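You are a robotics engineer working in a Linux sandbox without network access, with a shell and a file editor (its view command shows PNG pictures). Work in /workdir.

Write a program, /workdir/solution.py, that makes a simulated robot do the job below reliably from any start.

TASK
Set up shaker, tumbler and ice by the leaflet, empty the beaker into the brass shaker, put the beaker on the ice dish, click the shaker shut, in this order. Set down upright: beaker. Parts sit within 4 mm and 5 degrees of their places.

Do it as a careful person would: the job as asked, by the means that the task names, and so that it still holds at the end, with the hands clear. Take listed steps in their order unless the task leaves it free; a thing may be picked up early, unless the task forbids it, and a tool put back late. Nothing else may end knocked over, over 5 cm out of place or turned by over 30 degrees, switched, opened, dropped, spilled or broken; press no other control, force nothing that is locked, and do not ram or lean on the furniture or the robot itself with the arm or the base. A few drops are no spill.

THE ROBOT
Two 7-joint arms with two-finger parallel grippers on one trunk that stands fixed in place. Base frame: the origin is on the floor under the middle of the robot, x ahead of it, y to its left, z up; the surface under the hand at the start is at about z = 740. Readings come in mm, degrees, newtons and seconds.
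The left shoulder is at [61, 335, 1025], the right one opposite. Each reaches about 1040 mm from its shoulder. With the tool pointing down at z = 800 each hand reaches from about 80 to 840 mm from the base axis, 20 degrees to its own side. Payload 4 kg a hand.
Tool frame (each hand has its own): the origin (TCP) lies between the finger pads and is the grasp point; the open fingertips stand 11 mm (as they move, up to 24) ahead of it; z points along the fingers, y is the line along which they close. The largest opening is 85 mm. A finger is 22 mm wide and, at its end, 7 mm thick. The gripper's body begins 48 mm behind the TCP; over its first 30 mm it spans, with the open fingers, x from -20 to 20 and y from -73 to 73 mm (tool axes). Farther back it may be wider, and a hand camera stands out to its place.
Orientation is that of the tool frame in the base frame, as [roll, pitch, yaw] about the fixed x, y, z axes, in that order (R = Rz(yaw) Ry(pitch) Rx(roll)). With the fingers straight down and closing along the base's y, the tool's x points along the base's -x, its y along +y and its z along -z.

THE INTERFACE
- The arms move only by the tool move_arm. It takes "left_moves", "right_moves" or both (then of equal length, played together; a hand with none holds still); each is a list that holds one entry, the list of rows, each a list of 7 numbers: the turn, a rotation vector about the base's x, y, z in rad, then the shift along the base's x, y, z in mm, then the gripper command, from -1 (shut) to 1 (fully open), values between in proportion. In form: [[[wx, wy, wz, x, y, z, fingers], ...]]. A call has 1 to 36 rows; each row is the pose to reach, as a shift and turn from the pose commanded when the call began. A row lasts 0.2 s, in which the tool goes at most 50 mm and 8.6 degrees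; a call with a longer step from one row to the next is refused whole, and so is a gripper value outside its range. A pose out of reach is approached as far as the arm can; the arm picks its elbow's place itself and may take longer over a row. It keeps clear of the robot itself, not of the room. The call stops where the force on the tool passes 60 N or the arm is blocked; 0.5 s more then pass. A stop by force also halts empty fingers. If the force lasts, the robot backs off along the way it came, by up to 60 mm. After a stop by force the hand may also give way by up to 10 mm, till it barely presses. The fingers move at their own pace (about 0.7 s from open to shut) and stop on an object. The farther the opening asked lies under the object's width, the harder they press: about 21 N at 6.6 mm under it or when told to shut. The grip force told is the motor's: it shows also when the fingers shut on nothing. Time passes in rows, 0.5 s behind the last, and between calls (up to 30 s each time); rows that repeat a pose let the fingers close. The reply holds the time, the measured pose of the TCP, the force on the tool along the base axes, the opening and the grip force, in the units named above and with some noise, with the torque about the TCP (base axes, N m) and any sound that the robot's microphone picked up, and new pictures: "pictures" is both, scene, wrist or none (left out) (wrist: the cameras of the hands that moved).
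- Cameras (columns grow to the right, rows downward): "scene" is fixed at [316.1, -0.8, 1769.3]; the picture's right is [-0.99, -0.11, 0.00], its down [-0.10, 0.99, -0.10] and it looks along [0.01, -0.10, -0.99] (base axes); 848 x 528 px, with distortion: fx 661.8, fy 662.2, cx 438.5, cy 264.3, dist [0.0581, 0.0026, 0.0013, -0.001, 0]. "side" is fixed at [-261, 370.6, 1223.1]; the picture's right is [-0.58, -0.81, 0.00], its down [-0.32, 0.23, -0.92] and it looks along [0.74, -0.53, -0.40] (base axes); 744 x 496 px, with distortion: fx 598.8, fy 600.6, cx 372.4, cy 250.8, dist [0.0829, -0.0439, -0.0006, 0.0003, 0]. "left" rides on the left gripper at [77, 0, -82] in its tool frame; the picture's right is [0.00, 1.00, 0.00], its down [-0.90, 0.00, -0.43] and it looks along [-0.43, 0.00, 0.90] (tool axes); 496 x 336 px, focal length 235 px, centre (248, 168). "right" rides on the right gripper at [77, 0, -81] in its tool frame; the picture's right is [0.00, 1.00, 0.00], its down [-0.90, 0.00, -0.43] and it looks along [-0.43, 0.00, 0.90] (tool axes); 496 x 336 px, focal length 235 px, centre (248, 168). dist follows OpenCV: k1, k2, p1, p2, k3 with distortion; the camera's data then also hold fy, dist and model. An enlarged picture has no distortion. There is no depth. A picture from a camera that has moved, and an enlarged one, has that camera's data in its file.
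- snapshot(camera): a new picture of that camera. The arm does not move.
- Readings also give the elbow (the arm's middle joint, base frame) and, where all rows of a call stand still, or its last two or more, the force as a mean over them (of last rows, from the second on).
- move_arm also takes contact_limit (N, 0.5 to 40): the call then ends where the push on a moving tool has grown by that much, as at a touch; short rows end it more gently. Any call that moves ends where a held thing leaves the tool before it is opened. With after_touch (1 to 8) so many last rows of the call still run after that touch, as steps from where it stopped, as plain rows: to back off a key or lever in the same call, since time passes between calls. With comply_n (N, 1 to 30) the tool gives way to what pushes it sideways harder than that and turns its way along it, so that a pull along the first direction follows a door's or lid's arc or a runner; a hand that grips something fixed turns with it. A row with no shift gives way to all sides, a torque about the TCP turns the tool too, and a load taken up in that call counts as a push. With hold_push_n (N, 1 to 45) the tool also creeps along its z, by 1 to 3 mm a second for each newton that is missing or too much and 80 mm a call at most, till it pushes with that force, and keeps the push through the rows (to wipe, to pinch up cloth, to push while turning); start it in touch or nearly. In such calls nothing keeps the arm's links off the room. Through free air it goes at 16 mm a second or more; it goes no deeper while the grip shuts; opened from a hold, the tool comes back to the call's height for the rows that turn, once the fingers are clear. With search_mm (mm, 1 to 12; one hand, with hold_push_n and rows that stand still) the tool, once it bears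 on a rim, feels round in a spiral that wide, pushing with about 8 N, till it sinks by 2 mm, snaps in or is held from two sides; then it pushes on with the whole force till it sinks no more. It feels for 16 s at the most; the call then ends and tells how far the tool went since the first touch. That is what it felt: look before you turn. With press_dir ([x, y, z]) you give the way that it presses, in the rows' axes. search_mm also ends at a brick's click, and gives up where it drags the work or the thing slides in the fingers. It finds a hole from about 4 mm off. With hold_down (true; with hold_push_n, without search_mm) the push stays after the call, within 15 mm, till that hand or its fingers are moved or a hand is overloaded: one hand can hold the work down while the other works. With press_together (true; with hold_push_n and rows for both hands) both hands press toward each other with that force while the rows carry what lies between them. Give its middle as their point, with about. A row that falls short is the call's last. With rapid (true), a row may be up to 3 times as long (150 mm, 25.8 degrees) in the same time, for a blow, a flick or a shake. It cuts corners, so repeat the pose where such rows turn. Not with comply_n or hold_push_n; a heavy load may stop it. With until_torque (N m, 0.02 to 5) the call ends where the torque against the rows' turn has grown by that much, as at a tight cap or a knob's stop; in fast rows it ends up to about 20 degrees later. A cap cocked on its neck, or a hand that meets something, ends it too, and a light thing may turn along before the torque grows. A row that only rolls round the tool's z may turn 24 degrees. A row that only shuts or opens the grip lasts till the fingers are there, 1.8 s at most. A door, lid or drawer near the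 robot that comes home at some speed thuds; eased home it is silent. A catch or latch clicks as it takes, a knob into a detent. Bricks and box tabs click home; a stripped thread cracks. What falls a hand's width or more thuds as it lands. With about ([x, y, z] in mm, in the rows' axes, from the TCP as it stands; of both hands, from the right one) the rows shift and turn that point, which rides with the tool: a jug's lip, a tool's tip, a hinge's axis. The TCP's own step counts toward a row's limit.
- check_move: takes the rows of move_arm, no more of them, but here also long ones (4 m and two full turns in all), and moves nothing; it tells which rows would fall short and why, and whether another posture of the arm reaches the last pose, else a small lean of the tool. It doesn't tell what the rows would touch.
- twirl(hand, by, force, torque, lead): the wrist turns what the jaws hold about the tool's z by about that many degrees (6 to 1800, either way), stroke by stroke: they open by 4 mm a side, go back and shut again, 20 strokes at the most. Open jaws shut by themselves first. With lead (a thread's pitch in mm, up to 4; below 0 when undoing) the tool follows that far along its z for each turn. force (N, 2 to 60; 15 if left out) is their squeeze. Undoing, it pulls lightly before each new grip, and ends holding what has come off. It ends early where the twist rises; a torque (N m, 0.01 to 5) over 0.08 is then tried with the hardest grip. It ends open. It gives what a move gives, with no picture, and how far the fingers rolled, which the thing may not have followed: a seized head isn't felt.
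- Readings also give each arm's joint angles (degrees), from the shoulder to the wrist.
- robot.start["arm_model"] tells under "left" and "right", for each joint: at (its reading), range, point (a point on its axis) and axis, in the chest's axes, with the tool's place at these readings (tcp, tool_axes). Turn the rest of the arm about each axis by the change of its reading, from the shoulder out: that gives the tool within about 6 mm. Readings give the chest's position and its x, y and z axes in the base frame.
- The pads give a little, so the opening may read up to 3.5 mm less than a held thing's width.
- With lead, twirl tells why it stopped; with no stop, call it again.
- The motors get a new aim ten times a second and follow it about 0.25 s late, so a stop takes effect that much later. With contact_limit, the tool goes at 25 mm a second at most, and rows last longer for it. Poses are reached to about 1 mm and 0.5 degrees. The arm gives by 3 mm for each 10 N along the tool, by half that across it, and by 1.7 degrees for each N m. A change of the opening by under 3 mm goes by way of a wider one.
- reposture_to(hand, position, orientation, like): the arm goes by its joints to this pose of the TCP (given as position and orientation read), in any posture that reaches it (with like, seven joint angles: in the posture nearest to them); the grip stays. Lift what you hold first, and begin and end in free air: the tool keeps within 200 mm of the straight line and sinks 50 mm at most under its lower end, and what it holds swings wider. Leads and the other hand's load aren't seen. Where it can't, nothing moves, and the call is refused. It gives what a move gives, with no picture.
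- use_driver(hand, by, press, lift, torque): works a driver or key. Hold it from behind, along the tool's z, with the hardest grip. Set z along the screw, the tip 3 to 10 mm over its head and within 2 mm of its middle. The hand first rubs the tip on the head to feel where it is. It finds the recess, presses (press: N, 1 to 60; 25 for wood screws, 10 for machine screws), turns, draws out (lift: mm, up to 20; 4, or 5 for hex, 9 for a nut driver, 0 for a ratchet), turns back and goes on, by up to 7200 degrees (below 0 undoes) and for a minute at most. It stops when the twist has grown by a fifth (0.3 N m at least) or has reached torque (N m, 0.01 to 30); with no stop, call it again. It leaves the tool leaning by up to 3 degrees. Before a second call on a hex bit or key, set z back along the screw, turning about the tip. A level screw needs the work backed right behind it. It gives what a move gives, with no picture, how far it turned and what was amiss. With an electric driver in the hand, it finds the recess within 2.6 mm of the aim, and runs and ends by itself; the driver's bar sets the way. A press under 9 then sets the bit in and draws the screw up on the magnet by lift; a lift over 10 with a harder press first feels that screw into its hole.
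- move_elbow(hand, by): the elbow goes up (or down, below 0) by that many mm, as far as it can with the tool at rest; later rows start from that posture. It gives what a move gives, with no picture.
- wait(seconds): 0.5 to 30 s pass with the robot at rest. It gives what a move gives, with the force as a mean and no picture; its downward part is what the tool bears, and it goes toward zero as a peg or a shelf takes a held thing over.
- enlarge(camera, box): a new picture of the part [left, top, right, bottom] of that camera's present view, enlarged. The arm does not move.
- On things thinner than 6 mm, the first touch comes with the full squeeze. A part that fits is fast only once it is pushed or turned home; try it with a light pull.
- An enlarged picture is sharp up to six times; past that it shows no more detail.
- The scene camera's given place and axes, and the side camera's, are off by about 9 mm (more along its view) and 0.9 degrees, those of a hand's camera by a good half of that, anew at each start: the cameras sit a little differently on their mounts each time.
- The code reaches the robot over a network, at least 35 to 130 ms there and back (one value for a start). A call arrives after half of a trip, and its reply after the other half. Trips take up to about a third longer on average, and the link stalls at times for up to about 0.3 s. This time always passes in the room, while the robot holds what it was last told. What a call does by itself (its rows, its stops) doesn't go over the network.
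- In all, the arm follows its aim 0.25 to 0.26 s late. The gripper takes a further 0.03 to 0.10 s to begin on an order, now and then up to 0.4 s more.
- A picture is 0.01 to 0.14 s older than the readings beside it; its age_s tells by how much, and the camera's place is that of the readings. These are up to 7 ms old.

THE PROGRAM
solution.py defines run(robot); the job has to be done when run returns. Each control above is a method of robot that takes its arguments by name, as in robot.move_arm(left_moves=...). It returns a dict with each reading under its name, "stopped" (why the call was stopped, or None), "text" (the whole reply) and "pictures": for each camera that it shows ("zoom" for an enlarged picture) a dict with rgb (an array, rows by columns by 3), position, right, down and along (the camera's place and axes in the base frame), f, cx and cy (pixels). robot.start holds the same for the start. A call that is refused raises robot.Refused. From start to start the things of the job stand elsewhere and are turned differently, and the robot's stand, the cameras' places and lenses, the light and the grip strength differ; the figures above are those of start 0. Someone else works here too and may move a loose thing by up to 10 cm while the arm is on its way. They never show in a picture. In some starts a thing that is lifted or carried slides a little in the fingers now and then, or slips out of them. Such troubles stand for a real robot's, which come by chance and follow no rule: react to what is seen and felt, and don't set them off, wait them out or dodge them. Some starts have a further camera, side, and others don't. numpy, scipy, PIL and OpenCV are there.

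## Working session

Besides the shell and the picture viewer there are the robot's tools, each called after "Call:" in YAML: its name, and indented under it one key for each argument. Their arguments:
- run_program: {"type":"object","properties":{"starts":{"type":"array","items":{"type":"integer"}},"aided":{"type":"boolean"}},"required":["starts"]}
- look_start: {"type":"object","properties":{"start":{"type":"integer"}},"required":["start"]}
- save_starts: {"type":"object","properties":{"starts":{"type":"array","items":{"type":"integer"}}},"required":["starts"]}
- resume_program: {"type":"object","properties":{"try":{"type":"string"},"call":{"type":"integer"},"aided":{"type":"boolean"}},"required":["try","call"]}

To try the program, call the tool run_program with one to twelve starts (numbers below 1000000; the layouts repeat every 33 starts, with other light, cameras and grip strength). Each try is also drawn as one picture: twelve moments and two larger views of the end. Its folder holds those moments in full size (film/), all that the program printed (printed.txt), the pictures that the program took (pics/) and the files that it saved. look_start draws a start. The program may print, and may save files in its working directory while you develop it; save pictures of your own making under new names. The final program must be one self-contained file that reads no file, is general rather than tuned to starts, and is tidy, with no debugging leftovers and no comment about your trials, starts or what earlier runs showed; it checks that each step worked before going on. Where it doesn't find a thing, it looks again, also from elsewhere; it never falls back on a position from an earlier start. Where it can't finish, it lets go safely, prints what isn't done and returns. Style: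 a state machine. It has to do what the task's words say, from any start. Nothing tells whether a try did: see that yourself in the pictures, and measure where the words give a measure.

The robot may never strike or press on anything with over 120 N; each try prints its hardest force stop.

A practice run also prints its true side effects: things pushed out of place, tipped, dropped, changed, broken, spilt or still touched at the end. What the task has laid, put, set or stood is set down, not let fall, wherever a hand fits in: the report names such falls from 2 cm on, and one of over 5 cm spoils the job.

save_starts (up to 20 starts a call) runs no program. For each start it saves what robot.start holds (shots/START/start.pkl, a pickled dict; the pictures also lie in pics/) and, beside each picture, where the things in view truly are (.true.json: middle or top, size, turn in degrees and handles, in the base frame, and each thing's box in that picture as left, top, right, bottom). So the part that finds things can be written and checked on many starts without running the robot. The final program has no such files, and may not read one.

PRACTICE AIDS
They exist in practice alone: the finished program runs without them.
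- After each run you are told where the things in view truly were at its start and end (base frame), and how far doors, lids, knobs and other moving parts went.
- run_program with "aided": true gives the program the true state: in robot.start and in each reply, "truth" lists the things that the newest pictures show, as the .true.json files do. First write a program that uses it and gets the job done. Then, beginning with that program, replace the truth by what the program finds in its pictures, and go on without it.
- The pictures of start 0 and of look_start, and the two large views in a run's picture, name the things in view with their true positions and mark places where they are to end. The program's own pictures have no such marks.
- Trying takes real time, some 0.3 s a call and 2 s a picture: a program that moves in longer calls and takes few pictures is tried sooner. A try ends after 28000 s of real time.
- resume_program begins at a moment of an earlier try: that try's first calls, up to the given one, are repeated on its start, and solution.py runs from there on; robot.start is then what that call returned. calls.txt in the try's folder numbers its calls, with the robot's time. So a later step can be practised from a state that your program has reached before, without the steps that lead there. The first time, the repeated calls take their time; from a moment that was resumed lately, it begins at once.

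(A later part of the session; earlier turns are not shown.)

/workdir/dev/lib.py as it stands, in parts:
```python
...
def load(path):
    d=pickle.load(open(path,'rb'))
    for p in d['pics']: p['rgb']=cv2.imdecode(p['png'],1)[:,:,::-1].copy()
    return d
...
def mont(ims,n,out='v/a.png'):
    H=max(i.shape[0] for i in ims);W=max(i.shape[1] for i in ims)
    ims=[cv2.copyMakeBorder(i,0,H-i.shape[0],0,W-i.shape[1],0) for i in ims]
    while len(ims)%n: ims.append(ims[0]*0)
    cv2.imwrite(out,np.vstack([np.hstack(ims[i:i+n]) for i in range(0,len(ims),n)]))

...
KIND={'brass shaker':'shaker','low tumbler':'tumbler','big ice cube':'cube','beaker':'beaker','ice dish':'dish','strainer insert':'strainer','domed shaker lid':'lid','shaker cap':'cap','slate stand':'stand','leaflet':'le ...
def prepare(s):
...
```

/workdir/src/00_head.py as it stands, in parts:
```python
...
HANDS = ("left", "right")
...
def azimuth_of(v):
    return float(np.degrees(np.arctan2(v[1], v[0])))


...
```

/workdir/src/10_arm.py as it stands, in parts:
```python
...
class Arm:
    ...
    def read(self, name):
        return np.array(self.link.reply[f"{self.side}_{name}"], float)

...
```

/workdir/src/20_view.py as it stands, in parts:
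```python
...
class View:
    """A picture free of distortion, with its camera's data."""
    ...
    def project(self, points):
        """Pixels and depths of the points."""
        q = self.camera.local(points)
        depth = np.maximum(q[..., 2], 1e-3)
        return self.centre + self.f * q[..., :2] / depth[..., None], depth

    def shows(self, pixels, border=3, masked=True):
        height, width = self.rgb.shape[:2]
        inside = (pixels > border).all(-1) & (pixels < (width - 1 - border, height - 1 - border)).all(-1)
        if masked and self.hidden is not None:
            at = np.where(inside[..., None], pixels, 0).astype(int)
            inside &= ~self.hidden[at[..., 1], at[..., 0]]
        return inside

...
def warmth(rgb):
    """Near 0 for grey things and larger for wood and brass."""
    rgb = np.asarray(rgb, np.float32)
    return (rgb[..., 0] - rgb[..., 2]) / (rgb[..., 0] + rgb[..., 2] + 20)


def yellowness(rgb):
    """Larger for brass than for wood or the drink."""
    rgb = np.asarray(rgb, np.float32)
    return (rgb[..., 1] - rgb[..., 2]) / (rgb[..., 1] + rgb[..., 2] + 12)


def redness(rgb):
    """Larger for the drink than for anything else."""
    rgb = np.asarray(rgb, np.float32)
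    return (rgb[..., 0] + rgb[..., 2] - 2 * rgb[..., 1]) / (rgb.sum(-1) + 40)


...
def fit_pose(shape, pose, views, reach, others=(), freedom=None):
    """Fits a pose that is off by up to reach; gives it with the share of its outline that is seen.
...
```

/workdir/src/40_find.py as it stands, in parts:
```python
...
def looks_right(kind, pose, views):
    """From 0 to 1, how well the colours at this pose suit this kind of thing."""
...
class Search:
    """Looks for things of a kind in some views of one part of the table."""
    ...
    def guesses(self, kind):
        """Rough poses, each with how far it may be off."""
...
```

View /workdir/v/a.png

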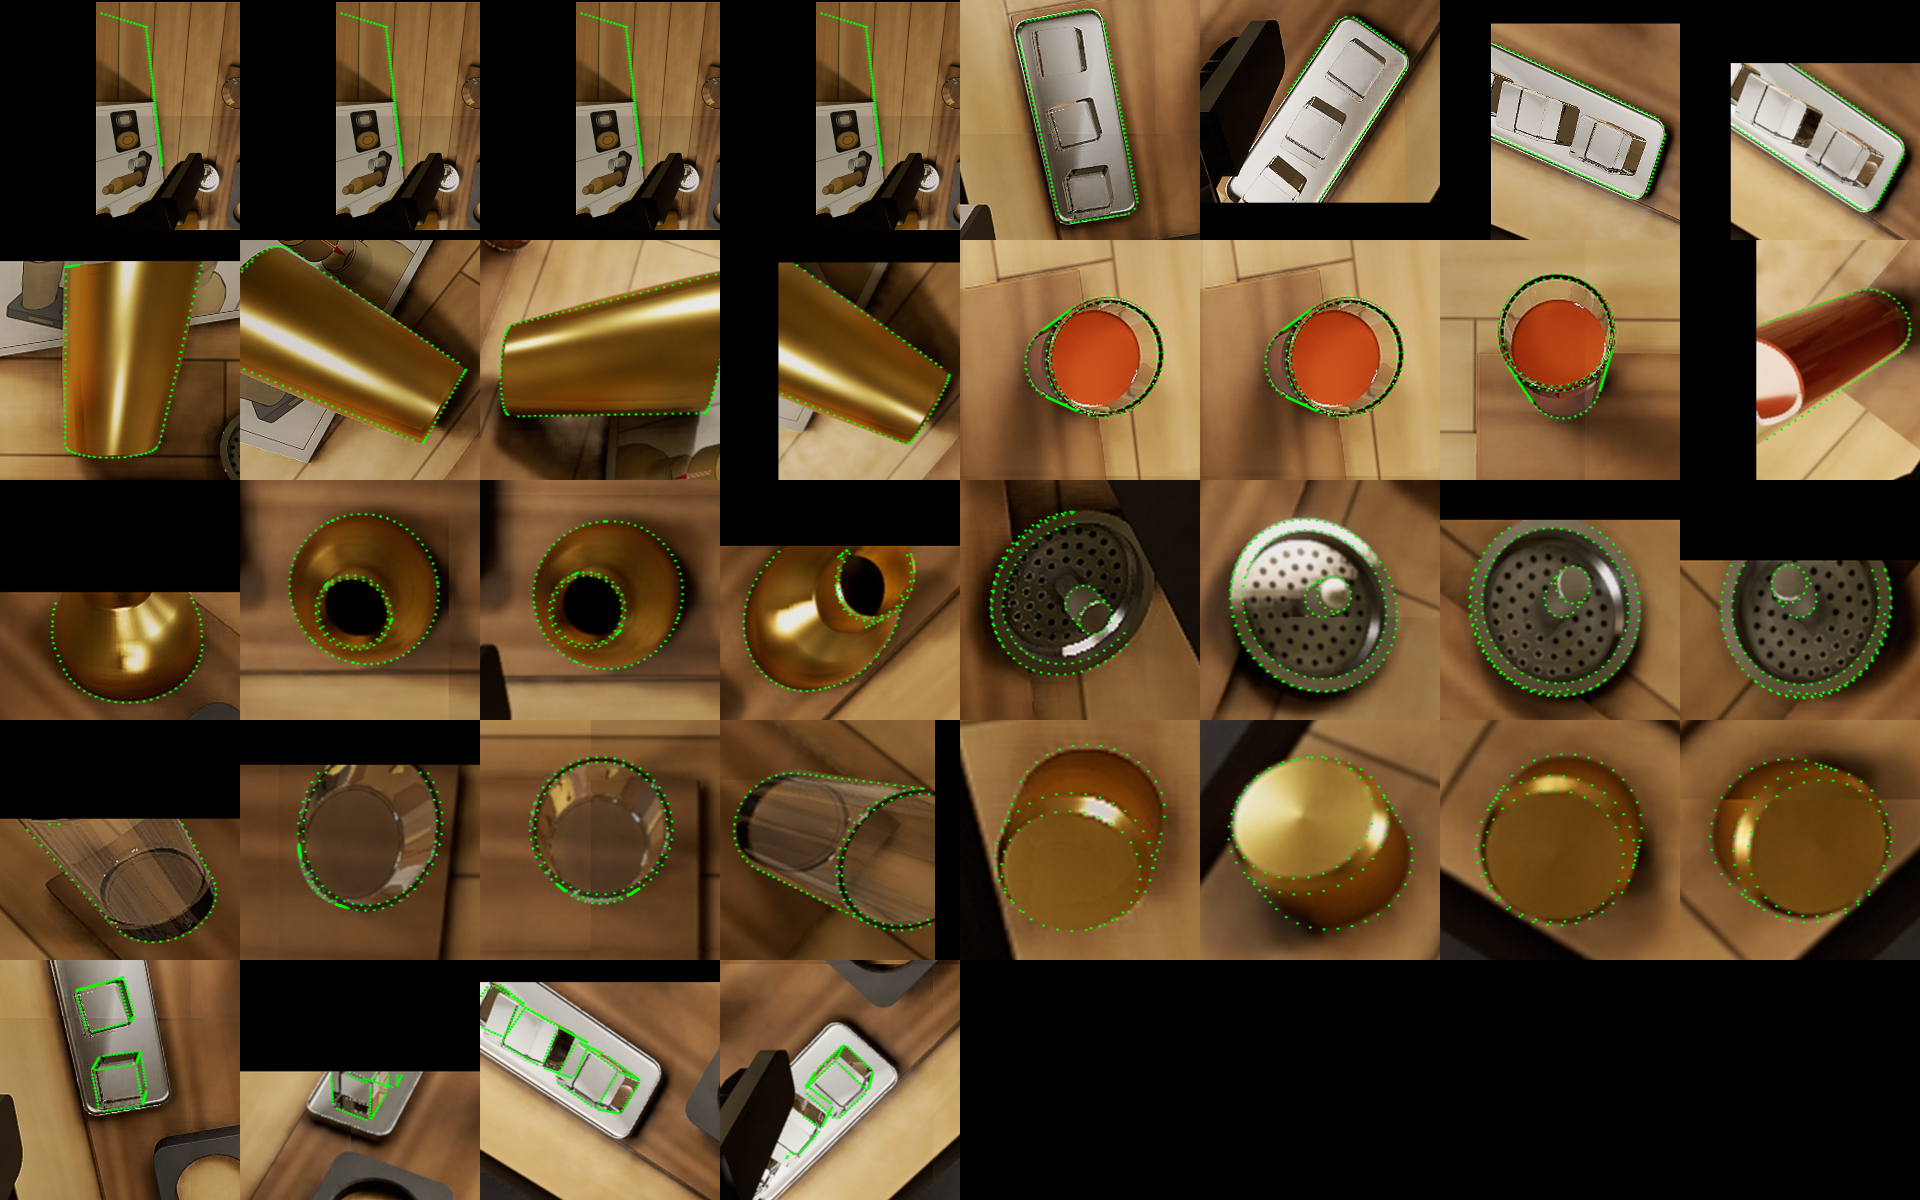

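```bash
cd /workdir && cat > dev/t10.py <<'EOF'
exec(open('dev/lib.py').read())
ims=[]
for s in sys.argv[1:]:
    st,views,ice,T=prepare(s)
    S=Search(views,st.p[:2]-[230,470],st.p[:2]+[330,470],740)
    c=np.array(T['shaker'][0]['centre']); print(s,T['shaker'][0], T['leaflet'][0])
    for g,r in S.guesses('shaker'):
        pose,score=fit_pose(SHAPES['shaker'],g,views,r)
        if r>10: pose,score=fit_pose(SHAPES['shaker'],pose,views,6)
        print(g(SHAPES['shaker'].middle)-c,round(g.tilt),round(azimuth_of(g.axis)),r,'->',pose(SHAPES['shaker'].middle)-c,round(pose.tilt),round(score,2),looks_right('shaker',pose,views))
    for v in views[6:]:
        ims.append(cv2.resize(v.rgb[:,:,::-1],None,fx=.5,fy=.5,interpolation=cv2.INTER_AREA))
mont(ims,3)
EOF
python3 dev/t10.py 56 63; ls runs | tail -8; cat runs/*start7/printed.txt | tail -60
```

```text
56 {'name': 'brass shaker', 'centre': [516.0, 60.0, 809.0], 'size': [82.0, 82.0, 118.0], 'yaw': -90.0, 'tilt': 0, 'foot_top_z': [750.0, 868.0]} {'name': 'leaflet', 'centre': [796.0, -44.0, 873.0], 'size': [420.0, 193.0, 265.0], 'yaw': -90.0, 'tilt': 0, 'foot_top_z': [740.0, 1005.0]}
[ 1.08 -0.89  0.  ] 0 0 5 -> [0.05 0.11 0.11] 0 0.55 0.0
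[  1.08 -11.63  -5.08] 11 90 5 -> [ 0.72 -5.31 -1.7 ] 5 0.37 0.0
[ 8.52 -8.33 -5.08] 11 135 5 -> [ 3.31 -5.18 -1.92] 6 0.37 0.0
[-6.36 -8.33 -5.08] 11 45 5 -> [-1.7  -2.3  -1.53] 3 0.44 0.0
[11.82 -0.89 -5.08] 11 180 5 -> [ 3.56 -1.48 -0.47] 4 0.41 0.0
[ 1.08  9.85 -5.08] 11 -90 5 -> [ 0.4   1.38 -0.35] 1 0.46 0.010974617565379425
[ -74.32 -509.89  -32.  ] 87 80 16 -> [ -75.52 -495.49  -38.01] 78 0.11 1.0
[ -74.32 -509.89  -32.  ] 87 -100 16 -> [ -77.96 -493.6   -55.93] 103 0.2 0.6544907303417431
[ -74.32 -509.89  -10.  ] 55 80 16 -> [ -78.3  -496.91  -18.7 ] 39 0.24 1.0
[ -74.32 -509.89  -10.  ] 55 -100 16 -> [ -74.74 -508.2     3.58] 47 0.13 1.0
[ -70.32 -541.89  -32.  ] 87 100 16 -> [ -73.59 -558.83  -38.59] 85 0.21 0.5596043432460112
[ -70.32 -541.89  -32.  ] 87 -80 16 -> [ -62.07 -541.92  -33.39] 99 0.2 1.0
[ -70.32 -541.89  -10.  ] 55 100 16 -> [ -68.8  -545.97  -65.77] 40 0.25 1.0
[ -70.32 -541.89  -10.  ] 55 -80 16 -> [ -62.01 -541.53  -22.46] 54 0.15 1.0
63 {'name': 'brass shaker', 'centre': [799.0, 102.0, 796.0], 'size': [82.0, 82.0, 118.0], 'yaw': 87.0, 'tilt': 62, 'foot_top_z': [725.0, 867.0]} {'name': 'leaflet', 'centre': [945.0, 81.0, 873.0], 'size': [420.0, 193.0, 265.0], 'yaw': -84.0, 'tilt': 0, 'foot_top_z': [740.0, 1005.0]}
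[  41.28 -212.48    7.92] 11 -135 5 -> [  49.95 -207.57    0.53] 12 0.15 0.0
[  31.64 -213.32   13.  ] 0 0 5 -> [  36.57 -210.97    7.  ] 4 0.13 0.0
[  33.84 -206.98    7.92] 11 -90 5 -> [  36.72 -206.07    6.68] 8 0.12 0.0
[  41.28 -222.96    7.92] 11 135 5 -> [  42.04 -219.74    5.45] 10 0.14 0.0
[-263.41 -395.92    7.92] 11 180 5 -> [-265.92 -397.71    1.51] 11 0.14 0.1817580531625187
[-78.1  -39.52   7.92] 11 0 5 -> [-79.54 -40.33   7.79] 13 0.13 0.0
[-302.56 -387.72  -19.  ] 87 70 16 -> [-307.94 -390.98  -15.39] 79 0.11 1.0
[-302.56 -387.72  -19.  ] 87 -110 16 -> [-296.96 -377.35  -39.99] 87 0.14 0.10192201418035171
[-302.56 -387.72    3.  ] 55 70 16 -> [-310.52 -384.64   -7.57] 41 0.18 1.0
[-302.56 -387.72    3.  ] 55 -110 16 -> [-296.61 -374.96    8.35] 70 0.13 0.12539905660292683
[ 41.44  -3.72 -19.  ] 87 60 16 -> [ 38.69  -5.27 -10.91] 90 0.13 1.0
[ 41.44  -3.72 -19.  ] 87 -120 16 -> [ 48.58   9.97 -18.77] 92 0.17 1.0
[41.44 -3.72  3.  ] 55 60 16 -> [ 32.91 -12.73  19.92] 56 0.1 1.0
[41.44 -3.72  3.  ] 55 -120 16 -> [32.91 -2.22  2.87] 59 0.12 1.0
005_start21
006_start30
006_start6
007_start33
007_start45
007_start56
007_start63
008_start7
rp pinch [551.5 186.1 858.1] 4.8 22.0 [ 0.3 -1.6  2.1] [-0.43 -0.04  0.  ] None []
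lift [550.7 188.9 946.4] 4.8 22.3 [ 0.7 -0.2 -1.8] [0.07 0.   0.02] None []
shaker [('brass shaker', [468.0, 33.0, 904.0], 4), ('slate stand', [468.0, -20.0, 760.0], 0), ('shaker board', [468.0, -20.0, 745.0], 0)]
set [468.6  66.3 875.3] 4.8 22.0 [-1.2  0.7 -1.2] [0.07 0.02 0.  ] stopped in row 1 (left hand): the force on the tool changed by as much as was asked; the commanded pose now lies on the row's line, as far along as the tool got []
shaker_set [('brass shaker', [468.0, 24.0, 822.0], 12), ('slate stand', [468.0, -20.0, 760.0], 0), ('shaker board', [468.0, -20.0, 745.0], 0)]
cube [404.9 271.5 790. ] 36.8 14.5 [-0.2 -0.2  0.7] [-0.03 -0.02  0.01] None []
cube [('brass shaker', [468.0, 24.0, 822.0], 12), ('big ice cube', [469.0, 28.0, 926.0], 0), ('slate stand', [468.0, -20.0, 760.0], 0), ('shaker board', [468.0, -20.0, 745.0], 0)]
cube in [468.9  27.4 859.8] 36.8 13.9 [-0.8 -0.3 -0.1] [ 0.01 -0.02 -0.01] stopped in row 1 (left hand): the force on the tool changed by as much as was asked; the commanded pose now lies on the row's line, as far along as the tool got []
cube_in [('brass shaker', [467.0, 29.0, 817.0], 0), ('big ice cube', [469.0, 23.0, 842.0], 37), ('slate stand', [468.0, -20.0, 760.0], 0), ('shaker board', [468.0, -20.0, 745.0], 0)]
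rel [468.5  28.4 864.5] 43.4 0.1 [-1.4 -0.5 -0.4] [-0.04  0.    0.02] None []
cube_rel [('brass shaker', [468.0, 29.0, 817.0], 0), ('big ice cube', [467.0, 36.0, 780.0], 0), ('slate stand', [468.0, -20.0, 760.0], 0), ('shaker board', [468.0, -20.0, 745.0], 0)]
cube [404.6 209.  789.5] 36.7 13.7 [-0.2  0.8 -0.7] [ 0.02  0.05 -0.01] None []
cube [('brass shaker', [468.0, 29.0, 817.0], 0), ('big ice cube', [467.0, 36.0, 780.0], 0), ('big ice cube', [469.0, 30.0, 926.0], 0), ('slate stand', [468.0, -20.0, 760.0], 0), ('shaker board', [468.0, -20.0, 745.0], 0)]
cube in [467.9  29.8 858.7] 36.7 14.0 [ 0.2 -0.2  0.7] [-0.02  0.02 -0.05] stopped in row 1 (left hand): the force on the tool changed by as much as was asked; the commanded pose now lies on the row's line, as far along as the tool got []
cube_in [('brass shaker', [468.0, 29.0, 817.0], 0), ('big ice cube', [467.0, 36.0, 780.0], 0), ('big ice cube', [468.0, 30.0, 838.0], 0), ('slate stand', [468.0, -20.0, 760.0], 0), ('shaker board', [468.0, -20.0, 745.0], 0)]
rel [467.5  29.8 862. ] 43.1 0.1 [-0.5  0.   0.3] [-0.02 -0.01 -0.02] None []
cube_rel [('brass shaker', [468.0, 29.0, 817.0], 0), ('big ice cube', [467.0, 36.0, 780.0], 0), ('big ice cube', [468.0, 30.0, 817.0], 0), ('slate stand', [468.0, -20.0, 760.0], 0), ('shaker board', [468.0, -20.0, 745.0], 0)]
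rp strainer [ 510.7 -335.1  782.8] 15.9 23.8 [ 0.4 -1.   0.4] [-0.02 -0.01 -0.03] None []
over [468.3  28.2 950.6] 15.9 23.8 [0.3 0.8 0.3] [0.02 0.02 0.03] None []
strainer [('brass shaker', [468.0, 29.0, 817.0], 0), ('big ice cube', [467.0, 36.0, 780.0], 0), ('big ice cube', [468.0, 30.0, 817.0], 0), ('strainer insert', [469.0, 28.0, 931.0], 0), ('slate stand', [468.0, -20.0, 760.0], 0), ('shaker board', [468.0, -20.0, 745.0], 0)]
touch [467.7  28.4 900.9] 15.9 24.8 [-0.2  0.  -0.1] [-0.01  0.01 -0.01] stopped in row 2 (right hand): the force on the tool changed by as much as was asked; the commanded pose now lies on the row's line, as far along as the tool got []
strainer_touch [('brass shaker', [468.0, 29.0, 817.0], 0), ('big ice cube', [467.0, 36.0, 780.0], 0), ('big ice cube', [468.0, 30.0, 817.0], 0), ('strainer insert', [468.0, 28.0, 882.0], 0), ('slate stand', [468.0, -20.0, 760.0], 0), ('shaker board', [468.0, -20.0, 745.0], 0)]
strainer_done [('brass shaker', [468.0, 29.0, 817.0], 0), ('big ice cube', [467.0, 36.0, 780.0], 0), ('big ice cube', [468.0, 30.0, 817.0], 0), ('strainer insert', [468.0, 28.0, 882.0], 0), ('slate stand', [468.0, -20.0, 760.0], 0), ('shaker board', [468.0, -20.0, 745.0], 0)]
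lid [ 464.6 -188.9  811.7] 39.8 23.8 [1.  0.4 0. ] [0.03 0.04 0.  ] None []
over [468.   28.  975.2] 39.8 23.3 [ 0.  -0.2 -1.5] [-0.01 -0.01 -0.02] None []
lid [('brass shaker', [468.0, 29.0, 817.0], 0), ('big ice cube', [467.0, 36.0, 780.0], 0), ('big ice cube', [468.0, 30.0, 817.0], 0), ('strainer insert', [468.0, 28.0, 882.0], 0), ('domed shaker lid', [467.0, 28.0, 942.0], 0), ('slate stand', [468.0, -20.0, 760.0], 0), ('shaker board', [468.0, -20.0, 745.0], 0)]
touch [468.5  28.3 930.6] 39.8 23.6 [-0.2 -0.8  0.4] [ 0.01 -0.03  0.01] stopped in row 2 (right hand): the force on the tool changed by as much as was asked; the commanded pose now lies on the row's line, as far along as the tool got []
lid_touch [('brass shaker', [468.0, 29.0, 817.0], 0), ('big ice cube', [467.0, 36.0, 780.0], 0), ('big ice cube', [468.0, 30.0, 817.0], 0), ('strainer insert', [468.0, 28.0, 882.0], 0), ('domed shaker lid', [468.0, 28.0, 898.0], 0), ('slate stand', [468.0, -20.0, 760.0], 0), ('shaker board', [468.0, -20.0, 745.0], 0)]
push [468.6  28.4 930.5] 39.8 23.9 [-0.6 -0.6  3.8] [-0.03 -0.02 -0.02] None []
push [468.9  28.6 930.4] 39.8 23.7 [-1.2 -0.3  8.2] [-0.09  0.08  0.01] None []
push [469.2  29.  930.3] 39.8 24.0 [-1.7 -1.1 12.2] [-0.13  0.09  0.  ] None []
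push [468.8  28.8 929.5] 39.8 23.6 [-2.5  0.3 13.8] [-0.09  0.08 -0.01] None ['heard: snap']
push [469.   28.9 929.5] 39.8 22.9 [-3.  -0.6 18.3] [-0.15  0.11 -0.04] None []
push [469.2  29.  929.4] 39.8 24.3 [-3.8 -2.3 19.8] [-0.06  0.1   0.  ] None []
push [469.7  29.  927.6] 39.8 23.9 [-3.6 -2.  23.3] [-0.1   0.11 -0.05] None []
lid_done [('brass shaker', [468.0, 29.0, 817.0], 0), ('big ice cube', [468.0, 36.0, 780.0], 0), ('big ice cube', [468.0, 30.0, 817.0], 0), ('strainer insert', [469.0, 29.0, 882.0], 0), ('domed shaker lid', [468.0, 29.0, 896.0], 0), ('slate stand', [468.0, -20.0, 760.0], 0), ('shaker board', [468.0, -20.0, 745.0], 0)]
cap [376.8 -53.1 777.4] 46.7 23.6 [ 0.1 -0.3  2.5] [-0.03  0.03 -0.02] None []
over [467.2  28.4 983.6] 46.7 23.4 [-1.   0.4 -1.2] [-0.02 -0.01  0.  ] None []
cap [('brass shaker', [468.0, 29.0, 817.0], 0), ('big ice cube', [468.0, 36.0, 780.0], 0), ('big ice cube', [468.0, 30.0, 817.0], 0), ('strainer insert', [469.0, 29.0, 882.0], 0), ('domed shaker lid', [468.0, 29.0, 896.0], 0), ('shaker cap', [469.0, 28.0, 968.0], 0), ('slate stand', [468.0, -20.0, 760.0], 0), ('shaker board', [468.0, -20.0, 745.0], 0)]
touch [467.5  28.6 936.1] 46.7 23.8 [0.2 0.4 0.6] [-0.03  0.01 -0.02] stopped in row 2 (right hand): the force on the tool changed by as much as was asked; the commanded pose now lies on the row's line, as far along as the tool got []
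cap_touch [('brass shaker', [468.0, 29.0, 817.0], 0), ('big ice cube', [468.0, 36.0, 780.0], 0), ('big ice cube', [468.0, 30.0, 817.0], 0), ('strainer insert', [469.0, 29.0, 882.0], 0), ('domed shaker lid', [468.0, 29.0, 896.0], 0), ('shaker cap', [469.0, 29.0, 920.0], 0), ('slate stand', [468.0, -20.0, 760.0], 0), ('shaker board', [468.0, -20.0, 745.0], 0)]
push [467.5  28.5 936. ] 46.7 23.3 [-0.8  1.   5.7] [0.03 0.04 0.02] None []
push [467.8  28.8 935.9] 46.7 23.7 [-1.  -2.1  7.5] [-0.02  0.04  0.04] None []
push [467.1  29.  934.7] 46.7 24.1 [-0.6  0.5  9.3] [-0.01  0.06 -0.01] None ['heard: snap']
push [467.3  29.  934.6] 46.7 23.6 [-1.1  0.7 11.6] [-0.04  0.03 -0.04] None []
push [468.1  28.8 932.5] 46.7 23.8 [-2.5 -0.6 14. ] [-0.04  0.03 -0.02] None []
push [468.   28.8 930.5] 46.4 23.9 [-0.6 -0.3 14.1] [-0.04  0.   -0.07] None []
push [468.2  29.1 927.6] 46.4 23.3 [-1.8 -0.1 13.7] [-0.1   0.03 -0.09] None []
cap_done [('brass shaker', [469.0, 29.0, 817.0], 0), ('big ice cube', [468.0, 36.0, 780.0], 0), ('big ice cube', [469.0, 30.0, 817.0], 0), ('strainer insert', [469.0, 29.0, 882.0], 0), ('domed shaker lid', [469.0, 29.0, 896.0], 0), ('shaker cap', [469.0, 29.0, 919.0], 0), ('slate stand', [468.0, -20.0, 760.0], 0), ('shaker board', [468.0, -20.0, 745.0], 0)]
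```

View /workdir/v/a.png

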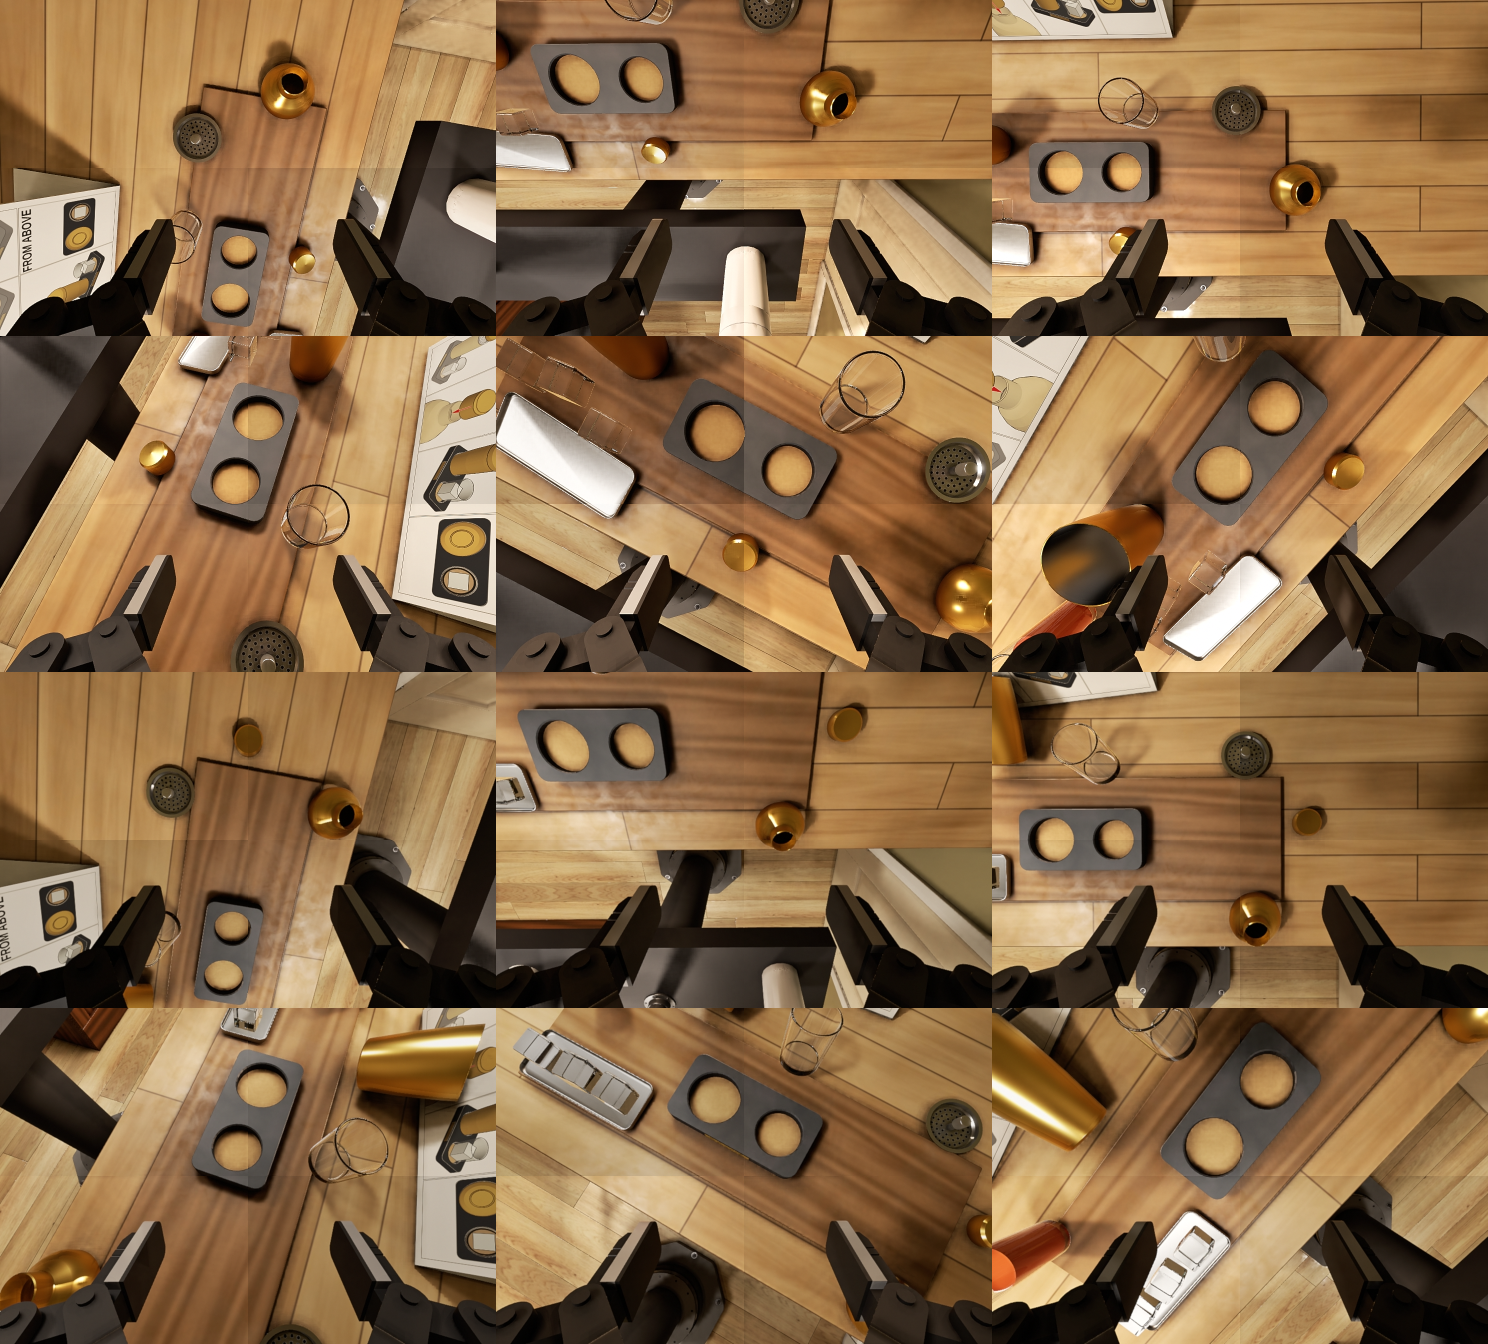

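Call:
look_start:
  start: 23

```text
clock: 0.0
left_position: [410.6, 206.9, 1146.1]
left_orientation: [180.0, 0.0, -179.9]
left_wrist_force: [-0.9, -0.1, 0.3]
left_moment: [0.0, 0.02, 0.02]
left_grip_width: 85.2
left_grasp_force: 0.1
left_joint angles: [4.2, 8.7, -18.2, 79.0, 2.7, 92.6, 157.9]
left_elbow: [122.7, 332.3, 1437.8]
right_position: [428.3, -166.7, 1119.0]
right_orientation: [180.0, 0.0, -180.0]
right_wrist_force: [0.0, 0.7, -0.4]
right_moment: [0.0, 0.0, 0.0]
right_grip_width: 85.1
right_grasp_force: 0.1
right_joint angles: [-2.5, 15.2, -35.8, 78.3, 8.8, 89.2, 147.6]
right_elbow: [166.5, -342.8, 1435.5]
chest position: [0.2, 0.0, 1024.6]
chest axes: [[1.0, 0.0004, 0.0], [-0.0004, 1.0, 0.0], [0.0, 0.0, 1.0]]
pictures: runs/009_start23/pics/000_scene.png, runs/009_start23/pics/000_right.png, runs/009_start23/pics/000_left.png, runs/009_start23/pics/000_side.png
```

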